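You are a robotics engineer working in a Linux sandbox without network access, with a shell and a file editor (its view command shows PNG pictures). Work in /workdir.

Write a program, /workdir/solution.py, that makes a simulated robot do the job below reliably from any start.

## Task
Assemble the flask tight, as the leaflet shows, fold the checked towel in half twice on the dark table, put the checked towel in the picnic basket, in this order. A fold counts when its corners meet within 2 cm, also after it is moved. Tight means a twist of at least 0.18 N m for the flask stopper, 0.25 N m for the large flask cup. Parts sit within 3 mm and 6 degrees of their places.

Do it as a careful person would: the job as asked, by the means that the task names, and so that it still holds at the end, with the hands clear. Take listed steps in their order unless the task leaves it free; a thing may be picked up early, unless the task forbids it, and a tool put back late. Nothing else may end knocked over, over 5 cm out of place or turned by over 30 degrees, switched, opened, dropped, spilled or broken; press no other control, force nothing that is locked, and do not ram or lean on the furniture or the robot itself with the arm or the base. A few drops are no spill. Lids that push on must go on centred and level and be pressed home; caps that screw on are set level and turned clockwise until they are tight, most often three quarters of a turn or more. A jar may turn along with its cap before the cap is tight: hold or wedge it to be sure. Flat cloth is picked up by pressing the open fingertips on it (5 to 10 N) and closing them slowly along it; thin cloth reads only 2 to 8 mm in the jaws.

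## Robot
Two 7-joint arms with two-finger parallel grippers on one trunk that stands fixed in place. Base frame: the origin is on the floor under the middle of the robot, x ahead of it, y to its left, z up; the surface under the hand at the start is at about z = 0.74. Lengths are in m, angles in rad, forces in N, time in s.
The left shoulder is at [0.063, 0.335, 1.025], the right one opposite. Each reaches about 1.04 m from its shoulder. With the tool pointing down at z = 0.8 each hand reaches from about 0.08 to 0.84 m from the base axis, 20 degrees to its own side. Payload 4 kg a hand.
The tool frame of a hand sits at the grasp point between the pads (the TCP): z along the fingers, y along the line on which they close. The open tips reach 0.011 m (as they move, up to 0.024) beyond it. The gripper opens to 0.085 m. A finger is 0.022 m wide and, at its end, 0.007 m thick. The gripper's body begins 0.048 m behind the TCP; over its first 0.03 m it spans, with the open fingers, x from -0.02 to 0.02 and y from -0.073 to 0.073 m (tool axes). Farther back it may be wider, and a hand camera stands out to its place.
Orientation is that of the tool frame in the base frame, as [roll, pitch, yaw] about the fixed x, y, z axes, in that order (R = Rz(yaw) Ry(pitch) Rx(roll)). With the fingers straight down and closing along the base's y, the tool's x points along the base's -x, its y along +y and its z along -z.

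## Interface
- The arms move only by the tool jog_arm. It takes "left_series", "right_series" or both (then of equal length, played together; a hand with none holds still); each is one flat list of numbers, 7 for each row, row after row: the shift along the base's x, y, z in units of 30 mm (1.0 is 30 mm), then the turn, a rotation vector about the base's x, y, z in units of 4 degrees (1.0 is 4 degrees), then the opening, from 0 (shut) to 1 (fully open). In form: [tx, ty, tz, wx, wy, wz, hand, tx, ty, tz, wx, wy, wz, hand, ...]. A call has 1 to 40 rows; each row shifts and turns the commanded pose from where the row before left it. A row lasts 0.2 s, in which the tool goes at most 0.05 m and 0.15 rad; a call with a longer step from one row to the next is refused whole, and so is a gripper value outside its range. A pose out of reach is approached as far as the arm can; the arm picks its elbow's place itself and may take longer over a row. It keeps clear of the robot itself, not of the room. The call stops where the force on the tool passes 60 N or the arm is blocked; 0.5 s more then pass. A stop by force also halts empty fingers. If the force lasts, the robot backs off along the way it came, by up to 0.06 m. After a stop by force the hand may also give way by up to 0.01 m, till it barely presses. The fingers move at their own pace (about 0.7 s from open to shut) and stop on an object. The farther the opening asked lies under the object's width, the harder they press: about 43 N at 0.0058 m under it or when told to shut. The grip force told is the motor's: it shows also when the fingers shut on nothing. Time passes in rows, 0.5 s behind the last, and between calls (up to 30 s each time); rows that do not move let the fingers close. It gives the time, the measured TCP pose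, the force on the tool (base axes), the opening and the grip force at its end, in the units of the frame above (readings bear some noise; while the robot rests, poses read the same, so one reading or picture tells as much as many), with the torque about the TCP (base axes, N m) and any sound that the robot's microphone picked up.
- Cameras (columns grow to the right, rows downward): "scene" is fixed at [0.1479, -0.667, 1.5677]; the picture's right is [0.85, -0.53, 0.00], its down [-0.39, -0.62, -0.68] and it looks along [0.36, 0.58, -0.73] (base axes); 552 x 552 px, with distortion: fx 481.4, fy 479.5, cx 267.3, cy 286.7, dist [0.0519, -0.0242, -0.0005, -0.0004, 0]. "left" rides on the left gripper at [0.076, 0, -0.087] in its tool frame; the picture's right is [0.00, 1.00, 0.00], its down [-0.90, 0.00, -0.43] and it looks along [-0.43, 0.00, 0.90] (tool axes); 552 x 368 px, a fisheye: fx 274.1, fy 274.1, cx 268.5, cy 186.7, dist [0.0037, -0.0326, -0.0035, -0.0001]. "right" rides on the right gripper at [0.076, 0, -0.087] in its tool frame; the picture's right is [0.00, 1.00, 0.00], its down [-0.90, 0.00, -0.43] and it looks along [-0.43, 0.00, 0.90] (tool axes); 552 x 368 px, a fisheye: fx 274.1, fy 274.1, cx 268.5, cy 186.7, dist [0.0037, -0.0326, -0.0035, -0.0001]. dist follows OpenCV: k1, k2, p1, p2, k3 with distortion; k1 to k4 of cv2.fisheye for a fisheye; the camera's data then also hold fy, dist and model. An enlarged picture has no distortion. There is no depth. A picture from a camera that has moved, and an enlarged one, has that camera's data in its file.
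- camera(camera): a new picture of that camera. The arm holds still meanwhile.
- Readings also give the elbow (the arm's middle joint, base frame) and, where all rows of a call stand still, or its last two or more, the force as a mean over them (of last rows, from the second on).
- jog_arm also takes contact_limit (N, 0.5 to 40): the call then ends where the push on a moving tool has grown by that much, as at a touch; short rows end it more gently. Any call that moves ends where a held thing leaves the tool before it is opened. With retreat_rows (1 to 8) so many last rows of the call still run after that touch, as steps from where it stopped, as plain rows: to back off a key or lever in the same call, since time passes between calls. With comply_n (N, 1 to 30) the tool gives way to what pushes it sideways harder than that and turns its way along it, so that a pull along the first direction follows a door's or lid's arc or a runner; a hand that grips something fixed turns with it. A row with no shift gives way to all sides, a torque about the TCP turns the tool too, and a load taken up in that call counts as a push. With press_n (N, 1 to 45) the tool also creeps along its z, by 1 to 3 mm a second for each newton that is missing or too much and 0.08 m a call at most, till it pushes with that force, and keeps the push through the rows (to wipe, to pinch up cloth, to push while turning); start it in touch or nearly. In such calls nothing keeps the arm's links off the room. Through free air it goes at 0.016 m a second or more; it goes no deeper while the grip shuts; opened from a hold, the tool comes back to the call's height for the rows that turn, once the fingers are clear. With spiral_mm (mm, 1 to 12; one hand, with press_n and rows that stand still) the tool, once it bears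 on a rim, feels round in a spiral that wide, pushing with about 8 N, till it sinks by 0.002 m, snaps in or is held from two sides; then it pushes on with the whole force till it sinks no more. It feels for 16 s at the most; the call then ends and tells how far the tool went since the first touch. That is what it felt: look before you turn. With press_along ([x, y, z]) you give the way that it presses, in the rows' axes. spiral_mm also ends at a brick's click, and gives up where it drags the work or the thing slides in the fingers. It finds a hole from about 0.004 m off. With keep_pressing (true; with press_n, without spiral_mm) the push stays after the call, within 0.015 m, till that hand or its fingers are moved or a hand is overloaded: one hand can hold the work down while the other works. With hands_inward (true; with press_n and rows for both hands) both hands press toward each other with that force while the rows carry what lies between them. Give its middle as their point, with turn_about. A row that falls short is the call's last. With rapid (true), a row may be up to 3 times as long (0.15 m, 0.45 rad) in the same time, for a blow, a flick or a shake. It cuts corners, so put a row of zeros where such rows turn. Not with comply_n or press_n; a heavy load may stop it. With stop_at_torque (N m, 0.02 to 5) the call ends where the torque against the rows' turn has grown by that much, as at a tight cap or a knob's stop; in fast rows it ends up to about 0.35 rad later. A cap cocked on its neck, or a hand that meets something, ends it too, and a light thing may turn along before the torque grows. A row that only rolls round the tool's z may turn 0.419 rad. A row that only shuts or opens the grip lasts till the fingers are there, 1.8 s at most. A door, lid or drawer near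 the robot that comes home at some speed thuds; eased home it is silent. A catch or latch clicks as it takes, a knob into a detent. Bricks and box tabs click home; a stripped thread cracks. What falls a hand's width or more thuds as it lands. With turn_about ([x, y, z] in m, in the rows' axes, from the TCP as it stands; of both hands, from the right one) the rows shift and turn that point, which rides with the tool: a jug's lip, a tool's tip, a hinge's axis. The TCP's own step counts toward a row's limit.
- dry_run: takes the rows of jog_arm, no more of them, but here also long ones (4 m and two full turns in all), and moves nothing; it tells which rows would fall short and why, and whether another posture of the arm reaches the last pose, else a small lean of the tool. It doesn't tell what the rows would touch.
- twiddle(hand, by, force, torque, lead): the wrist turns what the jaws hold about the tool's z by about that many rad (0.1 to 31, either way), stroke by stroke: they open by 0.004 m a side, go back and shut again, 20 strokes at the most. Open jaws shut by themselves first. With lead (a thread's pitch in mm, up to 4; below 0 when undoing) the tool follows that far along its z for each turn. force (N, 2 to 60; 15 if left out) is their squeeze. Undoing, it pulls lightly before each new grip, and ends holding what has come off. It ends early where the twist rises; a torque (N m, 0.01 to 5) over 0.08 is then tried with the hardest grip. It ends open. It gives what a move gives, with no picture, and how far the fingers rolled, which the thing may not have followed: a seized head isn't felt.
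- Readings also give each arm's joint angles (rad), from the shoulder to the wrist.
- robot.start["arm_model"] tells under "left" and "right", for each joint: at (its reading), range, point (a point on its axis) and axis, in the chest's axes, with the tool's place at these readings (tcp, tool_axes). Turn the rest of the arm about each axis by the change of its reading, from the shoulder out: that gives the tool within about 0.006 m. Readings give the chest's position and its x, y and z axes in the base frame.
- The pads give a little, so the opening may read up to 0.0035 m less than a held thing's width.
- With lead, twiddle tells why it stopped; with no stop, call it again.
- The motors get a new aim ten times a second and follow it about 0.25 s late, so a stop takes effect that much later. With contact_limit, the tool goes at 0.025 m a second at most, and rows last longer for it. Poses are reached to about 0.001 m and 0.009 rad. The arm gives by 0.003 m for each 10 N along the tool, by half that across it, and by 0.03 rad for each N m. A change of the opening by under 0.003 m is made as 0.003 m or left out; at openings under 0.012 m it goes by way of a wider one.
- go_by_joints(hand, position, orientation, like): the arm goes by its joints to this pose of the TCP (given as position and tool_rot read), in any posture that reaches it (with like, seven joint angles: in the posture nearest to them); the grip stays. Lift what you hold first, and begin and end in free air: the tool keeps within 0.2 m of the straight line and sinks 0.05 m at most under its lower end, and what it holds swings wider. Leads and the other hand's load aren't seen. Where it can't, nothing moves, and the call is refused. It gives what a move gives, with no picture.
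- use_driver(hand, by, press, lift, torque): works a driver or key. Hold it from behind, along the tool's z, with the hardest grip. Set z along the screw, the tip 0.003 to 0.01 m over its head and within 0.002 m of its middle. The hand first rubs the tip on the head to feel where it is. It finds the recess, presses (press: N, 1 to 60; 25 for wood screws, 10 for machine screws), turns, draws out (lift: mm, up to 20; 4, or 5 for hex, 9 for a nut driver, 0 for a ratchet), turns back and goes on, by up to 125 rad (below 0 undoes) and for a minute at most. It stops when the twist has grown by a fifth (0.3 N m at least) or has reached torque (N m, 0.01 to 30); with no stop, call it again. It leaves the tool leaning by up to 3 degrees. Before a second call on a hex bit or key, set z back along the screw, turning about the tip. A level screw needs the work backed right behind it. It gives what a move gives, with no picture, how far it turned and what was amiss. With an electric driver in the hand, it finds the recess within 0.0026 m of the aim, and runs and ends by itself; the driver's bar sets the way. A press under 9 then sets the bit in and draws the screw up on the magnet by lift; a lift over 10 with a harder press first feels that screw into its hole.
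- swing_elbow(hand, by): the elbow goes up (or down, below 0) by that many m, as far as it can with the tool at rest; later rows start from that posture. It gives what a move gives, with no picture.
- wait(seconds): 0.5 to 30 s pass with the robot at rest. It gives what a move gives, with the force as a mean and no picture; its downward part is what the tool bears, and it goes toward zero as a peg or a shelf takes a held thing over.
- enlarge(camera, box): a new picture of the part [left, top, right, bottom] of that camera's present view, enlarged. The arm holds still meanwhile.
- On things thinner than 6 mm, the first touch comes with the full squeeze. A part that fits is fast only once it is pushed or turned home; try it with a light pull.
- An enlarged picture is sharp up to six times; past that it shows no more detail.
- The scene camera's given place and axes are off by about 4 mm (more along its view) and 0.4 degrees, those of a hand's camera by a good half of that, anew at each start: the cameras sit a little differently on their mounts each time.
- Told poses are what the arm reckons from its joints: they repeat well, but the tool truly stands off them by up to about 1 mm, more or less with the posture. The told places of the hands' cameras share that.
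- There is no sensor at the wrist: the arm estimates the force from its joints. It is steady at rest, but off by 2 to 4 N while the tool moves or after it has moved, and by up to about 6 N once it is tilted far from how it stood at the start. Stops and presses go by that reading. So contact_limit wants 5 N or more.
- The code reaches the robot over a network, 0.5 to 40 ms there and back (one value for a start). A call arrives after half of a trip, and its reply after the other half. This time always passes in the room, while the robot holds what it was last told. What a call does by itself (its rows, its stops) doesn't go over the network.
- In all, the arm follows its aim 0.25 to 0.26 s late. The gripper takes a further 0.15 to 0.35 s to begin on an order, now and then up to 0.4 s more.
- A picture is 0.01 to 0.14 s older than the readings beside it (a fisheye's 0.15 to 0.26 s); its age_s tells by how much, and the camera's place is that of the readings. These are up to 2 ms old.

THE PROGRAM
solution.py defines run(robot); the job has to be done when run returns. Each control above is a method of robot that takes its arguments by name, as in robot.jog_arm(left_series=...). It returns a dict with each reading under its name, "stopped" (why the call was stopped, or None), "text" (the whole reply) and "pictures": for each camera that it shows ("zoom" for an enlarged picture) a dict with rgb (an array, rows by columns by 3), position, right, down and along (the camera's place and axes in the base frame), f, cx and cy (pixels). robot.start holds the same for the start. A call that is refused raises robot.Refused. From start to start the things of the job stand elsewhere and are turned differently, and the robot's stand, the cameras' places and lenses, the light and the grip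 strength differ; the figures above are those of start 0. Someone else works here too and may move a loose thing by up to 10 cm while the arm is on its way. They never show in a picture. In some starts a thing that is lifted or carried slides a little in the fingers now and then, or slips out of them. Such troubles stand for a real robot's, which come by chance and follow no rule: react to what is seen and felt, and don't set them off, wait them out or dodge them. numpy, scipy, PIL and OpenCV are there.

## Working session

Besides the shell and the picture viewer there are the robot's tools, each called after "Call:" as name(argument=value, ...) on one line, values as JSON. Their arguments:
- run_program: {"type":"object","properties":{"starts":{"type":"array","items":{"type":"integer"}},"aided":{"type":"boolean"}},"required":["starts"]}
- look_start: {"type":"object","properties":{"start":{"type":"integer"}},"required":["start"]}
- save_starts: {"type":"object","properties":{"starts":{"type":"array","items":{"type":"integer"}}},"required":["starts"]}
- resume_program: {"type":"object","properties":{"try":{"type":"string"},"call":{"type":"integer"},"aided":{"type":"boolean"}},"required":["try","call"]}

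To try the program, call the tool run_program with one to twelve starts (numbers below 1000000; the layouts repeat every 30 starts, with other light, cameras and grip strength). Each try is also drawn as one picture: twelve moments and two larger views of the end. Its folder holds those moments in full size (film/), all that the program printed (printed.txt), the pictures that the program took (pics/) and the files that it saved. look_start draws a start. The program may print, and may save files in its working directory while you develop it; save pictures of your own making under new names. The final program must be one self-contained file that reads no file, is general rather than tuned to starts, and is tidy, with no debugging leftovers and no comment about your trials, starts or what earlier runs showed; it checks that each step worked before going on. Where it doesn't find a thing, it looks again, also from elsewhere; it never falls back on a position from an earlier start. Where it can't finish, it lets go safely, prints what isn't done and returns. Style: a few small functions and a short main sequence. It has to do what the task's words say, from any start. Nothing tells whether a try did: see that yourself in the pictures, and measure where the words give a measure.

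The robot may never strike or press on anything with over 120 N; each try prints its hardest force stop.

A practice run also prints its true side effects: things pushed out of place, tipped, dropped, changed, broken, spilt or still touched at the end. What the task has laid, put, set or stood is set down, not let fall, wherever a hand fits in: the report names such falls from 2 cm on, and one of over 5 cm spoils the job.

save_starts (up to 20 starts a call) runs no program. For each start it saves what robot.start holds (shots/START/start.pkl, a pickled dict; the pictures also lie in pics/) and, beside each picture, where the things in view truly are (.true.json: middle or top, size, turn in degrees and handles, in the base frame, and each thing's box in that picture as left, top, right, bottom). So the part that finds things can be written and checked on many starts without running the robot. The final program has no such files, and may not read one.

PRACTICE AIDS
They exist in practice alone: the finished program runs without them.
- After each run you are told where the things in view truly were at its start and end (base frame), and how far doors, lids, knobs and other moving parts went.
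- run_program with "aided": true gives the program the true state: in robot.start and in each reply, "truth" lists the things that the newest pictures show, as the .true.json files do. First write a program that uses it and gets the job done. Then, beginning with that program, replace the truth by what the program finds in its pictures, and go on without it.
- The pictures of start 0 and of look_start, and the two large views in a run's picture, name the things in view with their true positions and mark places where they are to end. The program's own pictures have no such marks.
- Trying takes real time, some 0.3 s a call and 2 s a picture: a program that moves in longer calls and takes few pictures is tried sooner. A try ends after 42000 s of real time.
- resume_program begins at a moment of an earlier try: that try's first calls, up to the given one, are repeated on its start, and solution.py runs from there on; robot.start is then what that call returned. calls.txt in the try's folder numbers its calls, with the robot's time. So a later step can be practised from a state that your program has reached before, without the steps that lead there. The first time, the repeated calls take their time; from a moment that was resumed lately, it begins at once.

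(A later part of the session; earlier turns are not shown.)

```bash
cd /workdir; cat src/c_table.py src/e_cloth.py
```

```text
# ---------------------------------------------------------------- the table

# tilt: from upright, or None if that is not known; toward: the bearing to which a tilted thing's top points
Thing = namedtuple("Thing", "xy part tilt toward", defaults=(0, 0))
BASKET = (0.29, 0.205, 0.055)               # its length, width and height


def thing_axis(thing):
    """A thing's part, its place, and its axis as seen from above."""
    return thing.part, thing.xy, np.sin(thing.tilt or 0) * heading(thing.toward)


def basket_inset(offsets, angle):
    """How far inside the basket's outline these offsets from its middle lie, if its long side has this bearing."""
    return (np.divide(BASKET[:2], 2) - np.abs(offsets @ np.transpose([heading(angle), heading(angle + np.pi / 2)]))).min(-1)


def front_edge(views, about, ys):
    """Where the table's near edge runs, given roughly that and the ys of its bare cells."""
    grid = Grid((about - 0.03, np.percentile(ys, 20)), (about + 0.03, np.percentile(ys, 80)), 0.002)
    woodiness = np.median(blend(views, grid.level(0)) @ [1, 3, 0], 1)
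    return grid.xy[np.argmax(np.gradient(ndimage.gaussian_filter1d(woodiness, 1))), 0, 0]


class Table:
    """What stands where: the top's edges, leaflets, low clutter, and loose things as upright cylinders."""

    def __init__(self, views):
        self.grid = grid = Grid((0.1, -1.1), (1.05, 0.95), 0.005)
        points, x = grid.level(0), grid.xy[..., 0]
        seen = np.array([in_view(view, points) for view in views])
        light, red, blue = np.moveaxis([tones(sample(view, points), wood_colour(view)) for view in views], -1, 0)
        wood = seen & (np.abs(light + 0.05) < 0.45) & (np.abs(red + 0.04) < 0.11) & (np.abs(blue - 0.04) < 0.12)
        grey = seen & (red < -0.17) & (blue > 0.12)
        self.bare = morph(wood.sum(0) > 0.25 * seen.sum(0), cv2.MORPH_OPEN, 1)
        top = largest(morph(self.bare, cv2.MORPH_OPEN, 3))
        self.front, self.back = front_edge(views, np.percentile(x[top], 0.2), grid.xy[top][:, 1]), np.percentile(x[top], 99.8)
        self.top = hull(largest(morph(self.bare, cv2.MORPH_OPEN, 1)))
        paper = (grey.sum(0) > 0.5 * seen.sum(0)) & ~self.bare & (x > self.front) & (x < self.back - 0.01)
        self.tall, self.walls, self.basket = np.zeros(grid.shape, bool), np.zeros(grid.shape, bool), None
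        for sheet in blobs(morph(morph(paper, cv2.MORPH_CLOSE, 1), cv2.MORPH_OPEN, 3)):
            if sheet.sum() > 150 and x[sheet].max() > self.back - 0.1 and x[sheet].min() > self.front + 0.15:
                self.tall |= hull(sheet)
        self.to_tall, self.things = self.distances(self.tall), {}
        self.parts = {part.name: part for part in (FLASK, *PARTS)}
        edges = blend(views, Grid(grid.low, grid.xy[-1, -1] + 0.001, grid.pitch / 2).level(0.005), edginess)[::2, ::2, 0]
        busy = (edges > np.median(edges[top]) + 0.9) & (x > self.front + 0.015) & (x < self.back - 0.025)
        self.set_clutter(morph(ndimage.binary_fill_holes(busy), cv2.MORPH_ERODE, 1))

    def distances(self, mask):
        return ndimage.distance_transform_edt(~mask) * self.grid.pitch

    def set_clutter(self, mask):
        self.clutter, self.to_clutter = mask, self.distances(mask | self.tall)

    def set_basket(self, basket):
        """Note where the basket stands; its walls count as clutter."""
        others, self.basket = self.clutter & ~self.walls, basket
        self.walls = self.in_basket(self.grid.xy) & ~self.in_basket(self.grid.xy, 0.012)
        self.set_clutter(others | self.walls)

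    def in_basket(self, xy, inset=0.0):
        return basket_inset(xy - self.basket[0], self.basket[1]) > inset

    def wipe(self, xy, radius):
        """Strike a loose thing's own traces from the clutter."""
        away = length(self.grid.xy - xy)
        labels, _ = ndimage.label(self.clutter)
        for label in set(labels[away < radius]) - {0}:
            trace = labels == label
            self.set_clutter(self.clutter & ~(trace if away[trace].max() < radius + 0.06 else away < radius + 0.025))

    def holds(self, xy):
        """Whether a thing could stand at these places."""
        return ((self.grid.lookup(1.0 * self.top, xy) > 0.5) & (xy[..., 0] > self.front + 0.01) & (xy[..., 0] < self.back - 0.01)
                & (self.grid.lookup(self.to_tall, xy) > 0.01))

    def apart(self, xy, but=()):
        """How far these places lie from the nearest loose thing's middle."""
        return np.min([np.ones(np.shape(xy)[:-1])] + [length(xy - thing.xy) for name, thing in self.things.items()
                                                      if name not in but], 0)

    def room(self, centres, radii, but=(), slack=0):
        """The least gap between these balls and everything that stands on the table, give or take the slack."""
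        xy, height = centres[..., :2], centres[..., 2] - TABLE
        foot = xy - np.multiply.outer(height.clip(0, 0.29), [0.24, 0])        # leaflets lean back
        sides = [(self.grid.lookup(self.to_tall, foot), 0.29), (self.back + 0.03 - xy[..., 0], 9),
                 (self.grid.lookup(self.to_clutter, xy) - slack, 0.075)]
        for part, middle, axis in (thing_axis(thing) for name, thing in self.things.items() if name not in but):
            along = np.clip((xy - middle) @ axis, -part.height / 2, part.height / 2)
            sides.append((length(xy - middle - np.multiply.outer(along, axis)) - part.radius - slack,
                          max(part.height * (1 - length(axis)), 2 * part.radius * length(axis))))
        gaps = [np.hypot(np.maximum(across, 0), np.maximum(height - top, 0)) for across, top in sides]
        return (np.min(gaps, 0) - radii).min(-1)

    def spots(self, name, near, apart):
        """Free places for a loose thing, best first: so far from the others, and near this place."""
        xy = self.grid.xy[::3, ::3].reshape(-1, 2)
        xy = xy[(xy[:, 0] > self.front + 0.07) & (xy[:, 0] < self.back - 0.05) & self.holds(xy - [0, 0.1])
                & (self.grid.lookup(self.to_clutter, xy) > 0.055)]
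        gap = self.apart(xy, [name])
        order = np.argsort(0.1 * length(xy - near) - np.minimum(gap, apart))
        return xy[order][gap[order] > 0.07]


def hand_balls(position, attitude, width, load=None):
    """Balls that cover the hand and its load."""
    pad = width / 2
    paired = [(0, pad + 0.004, 0.008, 0.012), (0, pad + 0.012, -0.018, 0.015), (0, 0.052, -0.058, 0.022),
              (0.076, 0.02, -0.1, 0.03)]
    balls = paired + [(x, -y, z, radius) for x, y, z, radius in paired]
    balls = np.array(balls + [(0, 0, -z, 0.045) for z in (0.1, 0.15, 0.2, 0.25, 0.31)])
    centres, radii = position + balls[:, :3] @ tool_axes(attitude).T, balls[:, 3]
    if load:
        radius = load.part.radius
        centres, radii = np.vstack([centres, position - UP * (load.hang - radius / 2)]), np.append(radii, radius)
    return centres, radii


def hand_room(table, poses, width, load=None, but=(), slack=0):
    return min(table.room(*hand_balls(*pose, width, load), but, slack) for pose in poses)


def draw_in(arm, position, attitude):
    """The place nearest to this one, at its height, that the arm reaches in this attitude."""
    outward = np.append(heading(bearing(position - 0.31 * tool_axes(attitude)[:, 2] - arm.shoulder)), 0)
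    for shift in sorted(np.arange(-0.3, 0.15, 0.01), key=abs):
        if arm.reaches(position + shift * outward, attitude, 0.008):
            return position + shift * outward
    return position


def elbow_astray(arm):
    return abs(arm.read("joint angles")[2]) > 0.3


def unwind(arm):
    """If an empty arm has strayed from its usual posture, bring it back to that high over the table."""
    if elbow_astray(arm) and not arm.load and arm.width > 0:
        log("UNWIND", arm.side, arm.read("joint angles"))
        attitude = np.array([bearing(arm.aim - arm.shoulder), 0.2, 0])
        arm.swing(draw_in(arm, at(arm.aim, max(arm.aim[2] - TABLE, 0.32)), attitude), attitude)


def travel(arm, table, position, attitude, pause=0):
    """Go up, across and down to a pose, clear of everything on the way; a load is kept as low as that allows."""
    def clear_height(place, held):
        def merit(height):
            pose = draw_in(arm, at(place, height), held), held
            return min(hand_room(table, [pose], arm.width, arm.load, slack=0.025 if arm.load else 0.1), 0.02)

        return max(np.arange(floor, max(floor + 0.01, 0.5), 0.02), key=lambda height: merit(height) - 0.001 * height)

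    ends = arm.aim[2] - TABLE, position[2] - TABLE
    floor = max(min(ends), 0.025 + arm.load.hang) if arm.load else max(ends)
    across = [(arm.aim, arm.attitude)] + arm.line([*position[:2], arm.aim[2]], attitude, 0.035)
    heights = ndimage.maximum_filter1d([clear_height(*pose) for pose in across], 3 if arm.load else 999)
    route = [(draw_in(arm, at(place, height), held), held) for (place, held), height in zip(across, heights)]
    poses = []
    for pose in route + [(position, attitude)]:
        poses += arm.line(*pose, step=0.036 if arm.load else 0.045, start=poses[-1] if poses else None)
    if not play({arm: poses + poses[-1:] * pause}):
        unwind(arm)
        raise Mishap(f"the {arm.side} arm was stopped on its way")


def best_attitude(arm, table, poses_of, width, pitches=(0,), but=(), yaws=np.arange(-3.6, 3.6, 0.15)):
    """(room, attitude) in which the arm reaches all positions of poses_of(attitude) with the most room."""
    choices = []
    for pitch in pitches:
        for yaw in yaws:
            attitude = np.array([yaw, pitch, 0])
            poses = [(position, attitude) for position in poses_of(attitude)]
            if all(arm.reaches(*pose) for pose in poses):
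                room = hand_room(table, poses, width, but=but)
                twist = abs(yaw - bearing(poses[0][0] - arm.shoulder))
                choices.append((min(room, 0.025) - 0.002 * twist - 0.03 * abs(pitch), room, attitude))
    return max(choices, key=lambda choice: choice[0])[1:] if choices else (-1, None)


def rest_pose(arm):
    return np.array([0.42, 1.45 * arm.shoulder[1], 1.12]), np.array([0, 0.1, 0])


def rest(arm, table):
    """Park the arm high up on its own side, with its elbow up."""
    if length(arm.aim - rest_pose(arm)[0]) > 0.001:
        travel(arm, table, *rest_pose(arm))
    if elbow_astray(arm):
        arm.swing(*rest_pose(arm))


def rest_both(arms, table):
    for arm in arms:
        rest(arm, table)


def get_ready(arms):
    """Bring both arms from any start to their resting places."""
    play({arm: arm.line([0.42, arm.aim[1], 1.15]) for arm in arms})
    for arm in arms:
        arm.swing(*rest_pose(arm))


def survey(arms):
    """Hand pictures of the whole table, in three rows."""
    views = []
    for x, pitch, order in [(0.64, 0.5, 1), (0.5, 0.35, -1), (0.43, -0.15, 1)]:
        for sideways in [(0.6, -0.2), (0.4, -0.4), (0.2, -0.6), (0.0, -0.75)][::order]:
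            paths = {arm: arm.line([x, y, 1.08], (0, pitch, 0)) for arm, y in zip(arms, sideways)}
            play({arm: poses + poses[-1:] * 3 for arm, poses in paths.items()})
            views += [arm.picture() for arm in arms]
    for index, arm in enumerate(arms):
        arm.wood = np.median([wood_colour(view) for view in views[index::2]], 0)
    return views


def find_basket(views):
    """The middle of the wicker basket and the bearing of its long side, by its rim; None if that isn't seen."""
    def best_place(angle):
        inset = basket_inset(offsets, angle)
        wall, beyond = (np.exp(-((inset - middle) / 0.003) ** 2) for middle in (0.005, -0.005))
        _, contrast, _, cell = cv2.minMaxLoc(cv2.filter2D(yellow, -1, wall / wall.sum() - beyond / beyond.sum()))
        return contrast, grid.places(np.array(cell))[0], angle

    grid, offsets = Grid((0.15, -1.15), (0.95, 0.15), 0.003), 0.003 * np.dstack(np.mgrid[-65:66, -65:66])
    yellow = np.clip(-blend(views, grid.level(BASKET[2]))[..., 1:].sum(-1), 0, 0.3)
    contrast, *basket = max(map(best_place, np.arange(-1.5, 1.5, 0.015)), key=lambda match: match[0])
    log("basket", basket, contrast)
    return basket if contrast > 0.08 else None


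# ---------------------------------------------------------------- seeing the towel

LONG, SHORT = 0.43, 0.313                   # the towel's sides
CHECK = 0.0391                              # the period of its checks
STRIPE = 0.008                              # from each of its middle lines to the middle of the next red stripe
PATCH = Grid([-0.024] * 2, [0.036] * 2, 0.0004).xy      # cells round one of its corners, counted along its sides

# What the towel lies on. mix: of tones, in which it stands out from that; reach: cells within which its rim is sought.
Ground = namedtuple("Ground", "mix reach")
WOOD, WICKER = Ground((1, -0.5, -1.3), 20), Ground((1, 2, 1), 3)

# A stretch in which to look for the towel: its limits along x and its middle along y.
Zone = namedtuple("Zone", "near far y ground", defaults=[WOOD])


def look_down(arms, zone):
    """Pictures from these hands, high over the near and the far part of the zone, so that no glare is in all."""
    for arm in arms:
        arm.width = JAWS
    follow({arm: [(draw_in(arm, at(arm.aim, max(arm.aim[2] - TABLE, 0.2)), arm.attitude), arm.attitude)]
            for arm in arms}, step=0.045)
    views, apart = [], 0.17 * (len(arms) - 1)
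    for ahead, pitch in ((0.08, 0.4), (0.25, 0)):
        attitude = np.array([0, pitch, 0])
        places = {arm: lens_over(at((zone.near + ahead, zone.y - apart * arm.winding), 0), attitude, 0.42) for arm in arms}
        follow({arm: [(draw_in(arm, place, attitude), attitude)] for arm, place in places.items()}, step=0.045, pause=3)
        views += [arm.picture() for arm in arms]
    for arm in filter(elbow_astray, arms):
        log("elbow reset", arm.side, arm.read("joint angles"))
        arm.swing(arm.aim, arm.attitude)
    return views


def look_closely(arm, table, xy, toward, shifts):
    """Enlarged pictures of a place, taken above it and shifted so far to the side that lies this way."""
    def places(attitude):
        aside = tool_axes(attitude)[:, 1]
        return [lens_over(point, attitude) + np.copysign(shift, aside[:2] @ toward) * aside for shift in shifts]

    point, views = at(xy, 0.004), []
    room, attitude = best_attitude(arm, table, places, arm.width, LEANS)
    if room <= 0:
        raise Mishap("the towel is out of the camera's reach")
    for place in places(attitude):
        travel(arm, table, place, attitude, pause=3)
        views.append(arm.close_up(point, 0.04))
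    return views


def calibrate_on_checks(arm, table, xy):
    def sight():
        views.append(np.sqrt(sample(arm.close_up(at(xy, 0), 0.04), grid.level(0.002))))
        match = cv2.matchTemplate(views[-1], views[0][40:-40, 40:-40], cv2.TM_CCOEFF_NORMED)
        return grid.places(np.array(cv2.minMaxLoc(match)[3]))[0]

    grid, views = Grid(xy - 0.03, xy + 0.03, 0.0003), []
    calibrate(arm, table, at(xy, 0.002), sight)
< truncated lines 292-397 >
...ing(offsets.sum(0))
        squareness = 1 - abs(spread - 1.62) / 0.7
        return max(squareness, 0) * max(self.along_checks(vertex + 0.05 * heading(inward), inward + np.pi / 4), 0)

    def hem_likeness(self, first, second):
        """How much the line between two vertices looks like a long hem, by its length, course, checks and ends."""
        span, angle, line = length(second - first), bearing(second - first), np.linspace(first, second, 13)[2:-2]
        astray = np.mean(np.abs(self.grid.lookup(self.depth, line)))
        beside = line + 0.025 * self.inward(first, second)
        hem = max(self.along_checks(beside, angle), 0) * max(1 - astray / 0.025, 0)
        ends = [self.corner_likeness(vertex) for vertex in (first, second)]
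        short = min(ends) * (abs(span - SHORT) < 0.02)
        return hem * (1.6 * min(span / LONG, 1) - 2 * short) + 0.8 * sum(ends) - abs(span - LONG) / 0.25

    def inward(self, first, second):
        """The direction from the line between two vertices into the towel."""
        across = heading(bearing(second - first) + np.pi / 2)
        return across if across @ (self.centre - first) > 0 else -across

    def corner(self, end, side):
        """Where the near (-1) or far (1) edge meets the left (1) or right (-1) one, and how far the cloth stays from there."""
        outward = end * self.ahead, side * self.left
        cells = self.grid.xy[self.mask]
        inner = cells[np.argmax(cells @ sum(outward))] - 0.045 * sum(outward)
        xy = sum(self.edge(inner, direction) for direction in outward) - inner
        return xy, -float(self.grid.lookup(self.depth, xy))


def see_towel(arms, table, zone):
    views = look_down(arms, zone)
    outline = Outline(views, table, zone)
    record(arms, views, table, zone, outline)
    return outline


def corner_cells(rgb):
    """Which cells of a patch round a corner show cloth."""
    depth = PATCH.min(-1)
    image = tones(rgb, np.median(rgb[depth > 0.012], 0))
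    seeds = np.select([image[..., 0] + image[..., 1] < -0.55, depth > 0.012, depth > 0, depth > -0.017],
                      [cv2.GC_BGD, cv2.GC_FGD, cv2.GC_PR_FGD, cv2.GC_PR_BGD], cv2.GC_BGD)
    cv2.setRNGSeed(0)
    labels = cv2.grabCut(np.uint8(np.clip(160 + image * [100, 200, 200], 0, 255)), np.uint8(seeds),
                         None, None, None, 3, cv2.GC_INIT_WITH_MASK)[0]
    return largest(morph(morph(labels % 2, cv2.MORPH_CLOSE, 4), cv2.MORPH_OPEN, 3))


class Corner:
    """A corner of an outline as seen from close by: where its sides meet, and how far the cloth stays from there."""

    def __init__(self, arm, table, outline, end, side, shifts=(0,)):
        self.rough, rough_miss = outline.corner(end, side)
        self.inward = np.array([-end * outline.ahead, -side * outline.left])
        self.views = look_closely(arm, table, self.rough, self.inward.sum(0), shifts)
        self.cloth = corner_cells(self.patch(self.views[0], 0.005, 0.8))
        offset = PATCH[self.cloth & (PATCH.max(-1) < 0.028)].min(0, initial=0.028)
        self.tip, self.cells = self.rough + offset @ self.inward, PATCH - offset
        self.miss = max(length(self.cells[self.cloth]).min(), rough_miss - 0.01)
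        keep_corner(arm, self)

    def patch(self, view, height, blur):
        points = np.dstack([self.rough + PATCH @ self.inward, np.full(PATCH.shape[:2], TABLE + height)])
        return cv2.GaussianBlur(sample(view, points), (0, 0), blur)

    def height(self):
        """How high the cloth stands near the tip: the level at which the edges in two views fall together."""
        def agreement(level):
            first, second = (np.concatenate(np.gradient(np.log(self.patch(view, level, 2) + 8), axis=(0, 1)), -1)
                             for view in self.views)
            both, *each = (ndimage.gaussian_filter((a * b).sum(-1), 7) for a, b in ((first, second), (first,) * 2, (second,) * 2))
            return both / np.sqrt(np.prod(each, 0) + 1e-18)

        levels = np.arange(0, 0.034, 0.001)
        match = np.array([agreement(level) for level in levels])
        sure = self.cloth & (self.cells.sum(-1) < 0.025) & (match.max(0) > 0.78)
        return np.percentile(levels[match.argmax(0)][sure], 95) if sure.sum() > 40 else levels[-1]


def shows_flap(arm, table, centre, sides):
    """Whether the dark line under a raised edge runs anywhere across the top of the folded towel."""
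    middle, attitude = at(centre, 0.008), np.array([0, 0.25, 0])
    travel(arm, table, draw_in(arm, lens_over(middle, attitude, 0.35), attitude), attitude, pause=3)
    points = middle + Grid((-0.084, -0.056), (0.084, 0.056), 0.0007).xy @ np.column_stack([sides, (0, 0)])
    view = arm.close_up(middle, 0.15)
    red = np.log(cv2.GaussianBlur(sample(view, points)[..., 0], (0, 0), 1) + 1)
    lines = cv2.morphologyEx(red, cv2.MORPH_BLACKHAT, disc(5))
    keep_top(arm, view, centre, sides, lines)
    return np.percentile(lines, 99.5) > 0.08


def corner_gap(arm, table, outline, end, side, floor):
    """How far apart the folded towel's corners may lie at most, by their stack and the sides that run to it."""
    stack = Corner(arm, table, outline, end, side, (0, 0.1))
    tips = np.array([Corner(arm, table, outline, *which).tip for which in ((-end, side), (end, -side))])
    depth, width = ((tips - stack.tip) * stack.inward).sum(1)
    level = max(np.hypot(1.6 * (depth - 0.211), abs(width - SHORT / 2) + 0.004), 2.2 * stack.miss)
    gap = max(level, np.hypot(0.8 * level, stack.height() - floor))
    log("   GAP %.1f level %.1f L %.1f W %.1f miss %.1f height %.1f" % tuple(1000 * np.array([gap, level, depth, width, stack.miss, stack.height() - floor])))
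    return np.inf if shows_flap(arm, table, tips.mean(0), stack.inward) else gap


# ---------------------------------------------------------------- handling cloth

BITE = 0.05                                 # how much cloth a pinch gathers
ABREAST = -np.pi / 2                        # bearing from the left hand to the right one when they are side by side
TILTS = sorted(((pitch, roll) for pitch in np.arange(-0.9, 1, 0.1) for roll in np.arange(-0.9, 1, 0.1)),
               key=lambda tilt: np.hypot(*tilt))[:250]


def tips_of(arm):
    return arm.position + tip_reach(arm.width) * arm.axes[:, 2]


def stance(arm, table, tips, yaw, pitch=0, roll=0):
    """The pose that puts the shut fingertips at this point, as near to this attitude as can be, or None."""
    for turn in (0, 0.3, -0.3, 0.7, -0.7, 1.2, -1.2):
        for tilt in TILTS:
            attitude = np.array([yaw + turn, pitch + tilt[0], roll + tilt[1]])
            position = tips + 0.011 * abs(np.sin(attitude[1])) * UP - tip_reach(0) * tool_axes(attitude)[:, 2]
            if (arm.reaches(position, attitude) and arm.posture(position, attitude)[5] > 0.2
                    and hand_room(table, [(position, attitude)], BITE) > 0.003):
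                return position, attitude
    return None


def follow(routes, step=0.03, pause=0, **options):
    """Lead the arms through their poses in step with each other; True if they got to the end."""
    paths = {arm: [(arm.aim, arm.attitude)] for arm in routes}
    for goals in zip(*routes.values()):
        if any(goal is None for goal in goals):
            raise Mishap("the towel is out of reach")
        count = max(len(arm.line(*goal, step, start=paths[arm][-1])) for arm, goal in zip(routes, goals))
        for arm, goal in zip(routes, goals):
            paths[arm] += arm.line(*goal, count=count, start=paths[arm][-1])
    return play({arm: poses[1:] + poses[-1:] * pause for arm, poses in paths.items()}, **options)


def lift(arms, height, **options):
    return follow({arm: [(arm.aim + height * UP, arm.attitude)] for arm in arms}, **options)


def arms_gap(poses):
    """The least distance between the middle lines of the two forearms and hands in these poses."""
    lines = []
    for arm, (position, attitude) in poses.items():
        along = tool_axes(attitude)[:, 2]
        wrist, lean = position - 0.31 * along, arm.posture(position, attitude)[1]
        elbow = arm.shoulder + UPPER * np.append(np.sin(lean) * heading(bearing(wrist - arm.shoulder)), np.cos(lean))
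        lines.append(np.vstack([np.linspace(elbow, wrist, 9), np.linspace(wrist, position - 0.1 * along, 6)]))
    return length(lines[0][:, None] - lines[1]).min()


def holding(arms, least=0.0012):
    return [arm for arm in arms if arm.width == 0 and arm.opening > least]


def squeeze(arm):
    """Give the order to shut anew if the fingers have stalled before they press."""
    if arm.read("finger_force") < 20:
        arm.grip(0.0035)
        arm.grip(0)


def gather(poses, bite):
    """Press the open fingertips on the cloth, close them along it and lift it a little."""
    for arm in poses:
        if arm.width == 0:
            arm.go(poses[arm][0] + 0.004 * UP)
        arm.width = bite
    follow({arm: [(position + height * UP, attitude) for height in (0.03, 0.008)]
            for arm, (position, attitude) in poses.items()}, pause=2)
    widths = [bite] * 5 + [*np.arange(bite - 0.006, 0.002, -0.006), 0, 0, 0]
    rows = [float(value) for width in widths for value in (0, 0, 0, 0, 0, 0, width / JAWS)]
    next(iter(poses)).call("jog_arm", **{f"{arm.side}_series": rows for arm in poses},
                           press_n=9, press_along=[0, 0, -1])
    for arm in poses:
        arm.width = 0
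        arm.resync()
    lift(poses, 0.004, pause=2)
    for arm in poses:
        squeeze(arm)
    lift(poses, 0.016, step=0.015, pause=1)
    st(poses, "lifted %d" % (1000 * bite))


def approach(poses):
    """Bring the hands over their poses, each from its own side."""
    if any(pose is None for pose in poses.values()):
        raise Mishap("the towel is out of reach")
    for arm in poses:
        arm.width = BITE
    if not follow({arm: [(draw_in(arm, position + [0, -0.07 * arm.winding, 0.24], attitude), attitude),
                         (position + 0.06 * UP, attitude)] for arm, (position, attitude) in poses.items()}, step=0.045):
        raise Mishap("the hands were stopped on their way to the towel")


def pinch(poses, bite=BITE):
    """Pinch the cloth under the hands; one that gets none tries a wider bite."""
    for wider in (0, 0.005, 0.012, 0.02):
        gather({arm: pose for arm, pose in poses.items() if not holding([arm])}, bite + wider)
        if holding(poses, 0.015):
            break
        if len(holding(poses)) == len(poses):
            return
    release(list(poses), 0.035)
    raise Mishap("the fingers did not get the towel")


def release(arms, width=0.022):
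    if not arms:
        return
    for arm in arms:
        arm.width = width
    lift(arms, 0)
    follow({arm: [(arm.aim - 0.07 * arm.axes[:, 2], arm.attitude)] for arm in arms}, step=0.02)


class Carrier:
    """Two hands that hold the towel between them and turn with it."""

    def __init__(self, arms, table):
        self.arms, self.table, self.tilts = arms, table, np.zeros((2, 2))
        self.yaws = [arm.attitude[0] - self.axis for arm in arms]
        self.span = self.distance

    @property
    def middle(self):
        return np.mean([tips_of(arm)[:2] for arm in self.arms], 0)

    @property
    def distance(self):
        return length(tips_of(self.arms[1]) - tips_of(self.arms[0]))

    @property
    def axis(self):
        return ABREAST + wrap(bearing(tips_of(self.arms[1]) - tips_of(self.arms[0])) - ABREAST)

    def keep_pitches(self):
        self.tilts[:, 0] = [arm.attitude[1] for arm in self.arms]

    def go(self, stations, **options):
        """Lead the hands through (middle, height, axis) stations; True if they got to the end."""
        return follow({arm: [stance(arm, self.table, at(middle + side * self.span * heading(axis), height),
                                    yaw + axis, *tilt) for middle, height, axis in stations]
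                       for arm, side, yaw, tilt in zip(self.arms, (-0.5, 0.5), self.yaws, self.tilts)}, **options)

    def carry(self, stations, **options):
        if not self.go(stations, **options) or len(holding(self.arms)) < 2:
            raise Mishap("the towel did not follow both hands")

    def stretch(self, zone):
        """Lift the towel over the zone and draw the hands apart till it is taut."""
        over = np.array([self.table.front + 0.13, zone.y])
        self.span -= 0.01
        if self.span < SHORT:
            self.keep_pitches()
        self.carry([(self.middle, 0.2, (self.axis + ABREAST) / 2), (over, 0.38, ABREAST)], step=0.04)
        self.span = 0.53
        self.go([(over, 0.38, ABREAST)], contact_limit=5)
        self.span = self.distance - 0.008
        st(self.arms, f"taut {self.span:.3f}")

    def lean(self, axis, swings):
        """From now on swing each hand's fingertips by so many rad along x and y, while the hands stand on this axis."""
        for yaw, tilt, swing in zip(self.yaws, self.tilts, swings):
            tilt += [heading(yaw + axis + side) @ swing for side in (0, np.pi / 2)]

    def lay(self, y, hang, end, height=0.004, lean=0.0, axis=ABREAST):
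        """Let the towel hang before the table and draw it up over the edge, which smooths it, as far as x = end.
        Where that is too near for the whole towel, a last pull upward fetches the rest."""
        def stations(*places):
            return [(np.array([x, y]), z, axis) for x, z in places]

        front = self.table.front
        before, shortfall = max(front - 0.07, (front + STAND) / 2), max(front + hang - 0.018 - end, 0)
        self.carry(stations((before, hang + 0.02)), pause=4)
        self.carry(stations((before, 0.42 * hang), (front - 0.02, 0.36 * hang), (front + 0.06, 0.05)))
        self.lean(axis, [(-lean, 0)] * 2)
        self.carry(stations((end - max(0.03 - 3 * shortfall, 0), height + 0.02 + 2 * shortfall), (end, height)))

    def lay_sideways(self, zone, turn):
        """Turn the towel so far and draw it out from right to left, with the hands leaning apart."""
        x, axis = min(self.table.front + 0.18, zone.far - 0.035 - self.span / 2), ABREAST + turn
        self.lean(axis, [(0.3, 0.5 * arm.winding) for arm in self.arms])
        self.carry([(np.array([x - 0.03, zone.y - 0.1]), 0.47, axis - turn / 2), (np.array([x, zone.y - 0.25]), 0.47, axis)], pause=3)
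        self.carry([(np.array([x, zone.y + y]), z, axis) for y, z in ((-0.13, 0.3), (0, 0.17), (0.12, 0.05), (0.22, 0.008))])


def trail(arm, other, table, zone):
    """Lay the towel out with one hand, from that arm's side of the zone to the other."""
    rest(other, table)
    x = table.front + 0.16
    stations = [(tips_of(arm), 0.25)] + [((x, zone.y + arm.winding * y), z) for y, z in
                                         ((-0.2, 0.46), (-0.1, 0.4), (0.17, 0.06), (0.24, 0.015))]
    follow({arm: [stance(arm, table, at(xy, z), bearing(xy[:2] - arm.shoulder[:2])) for xy, z in stations]}, step=0.04)
    release([arm])
    rest(arm, table)
```

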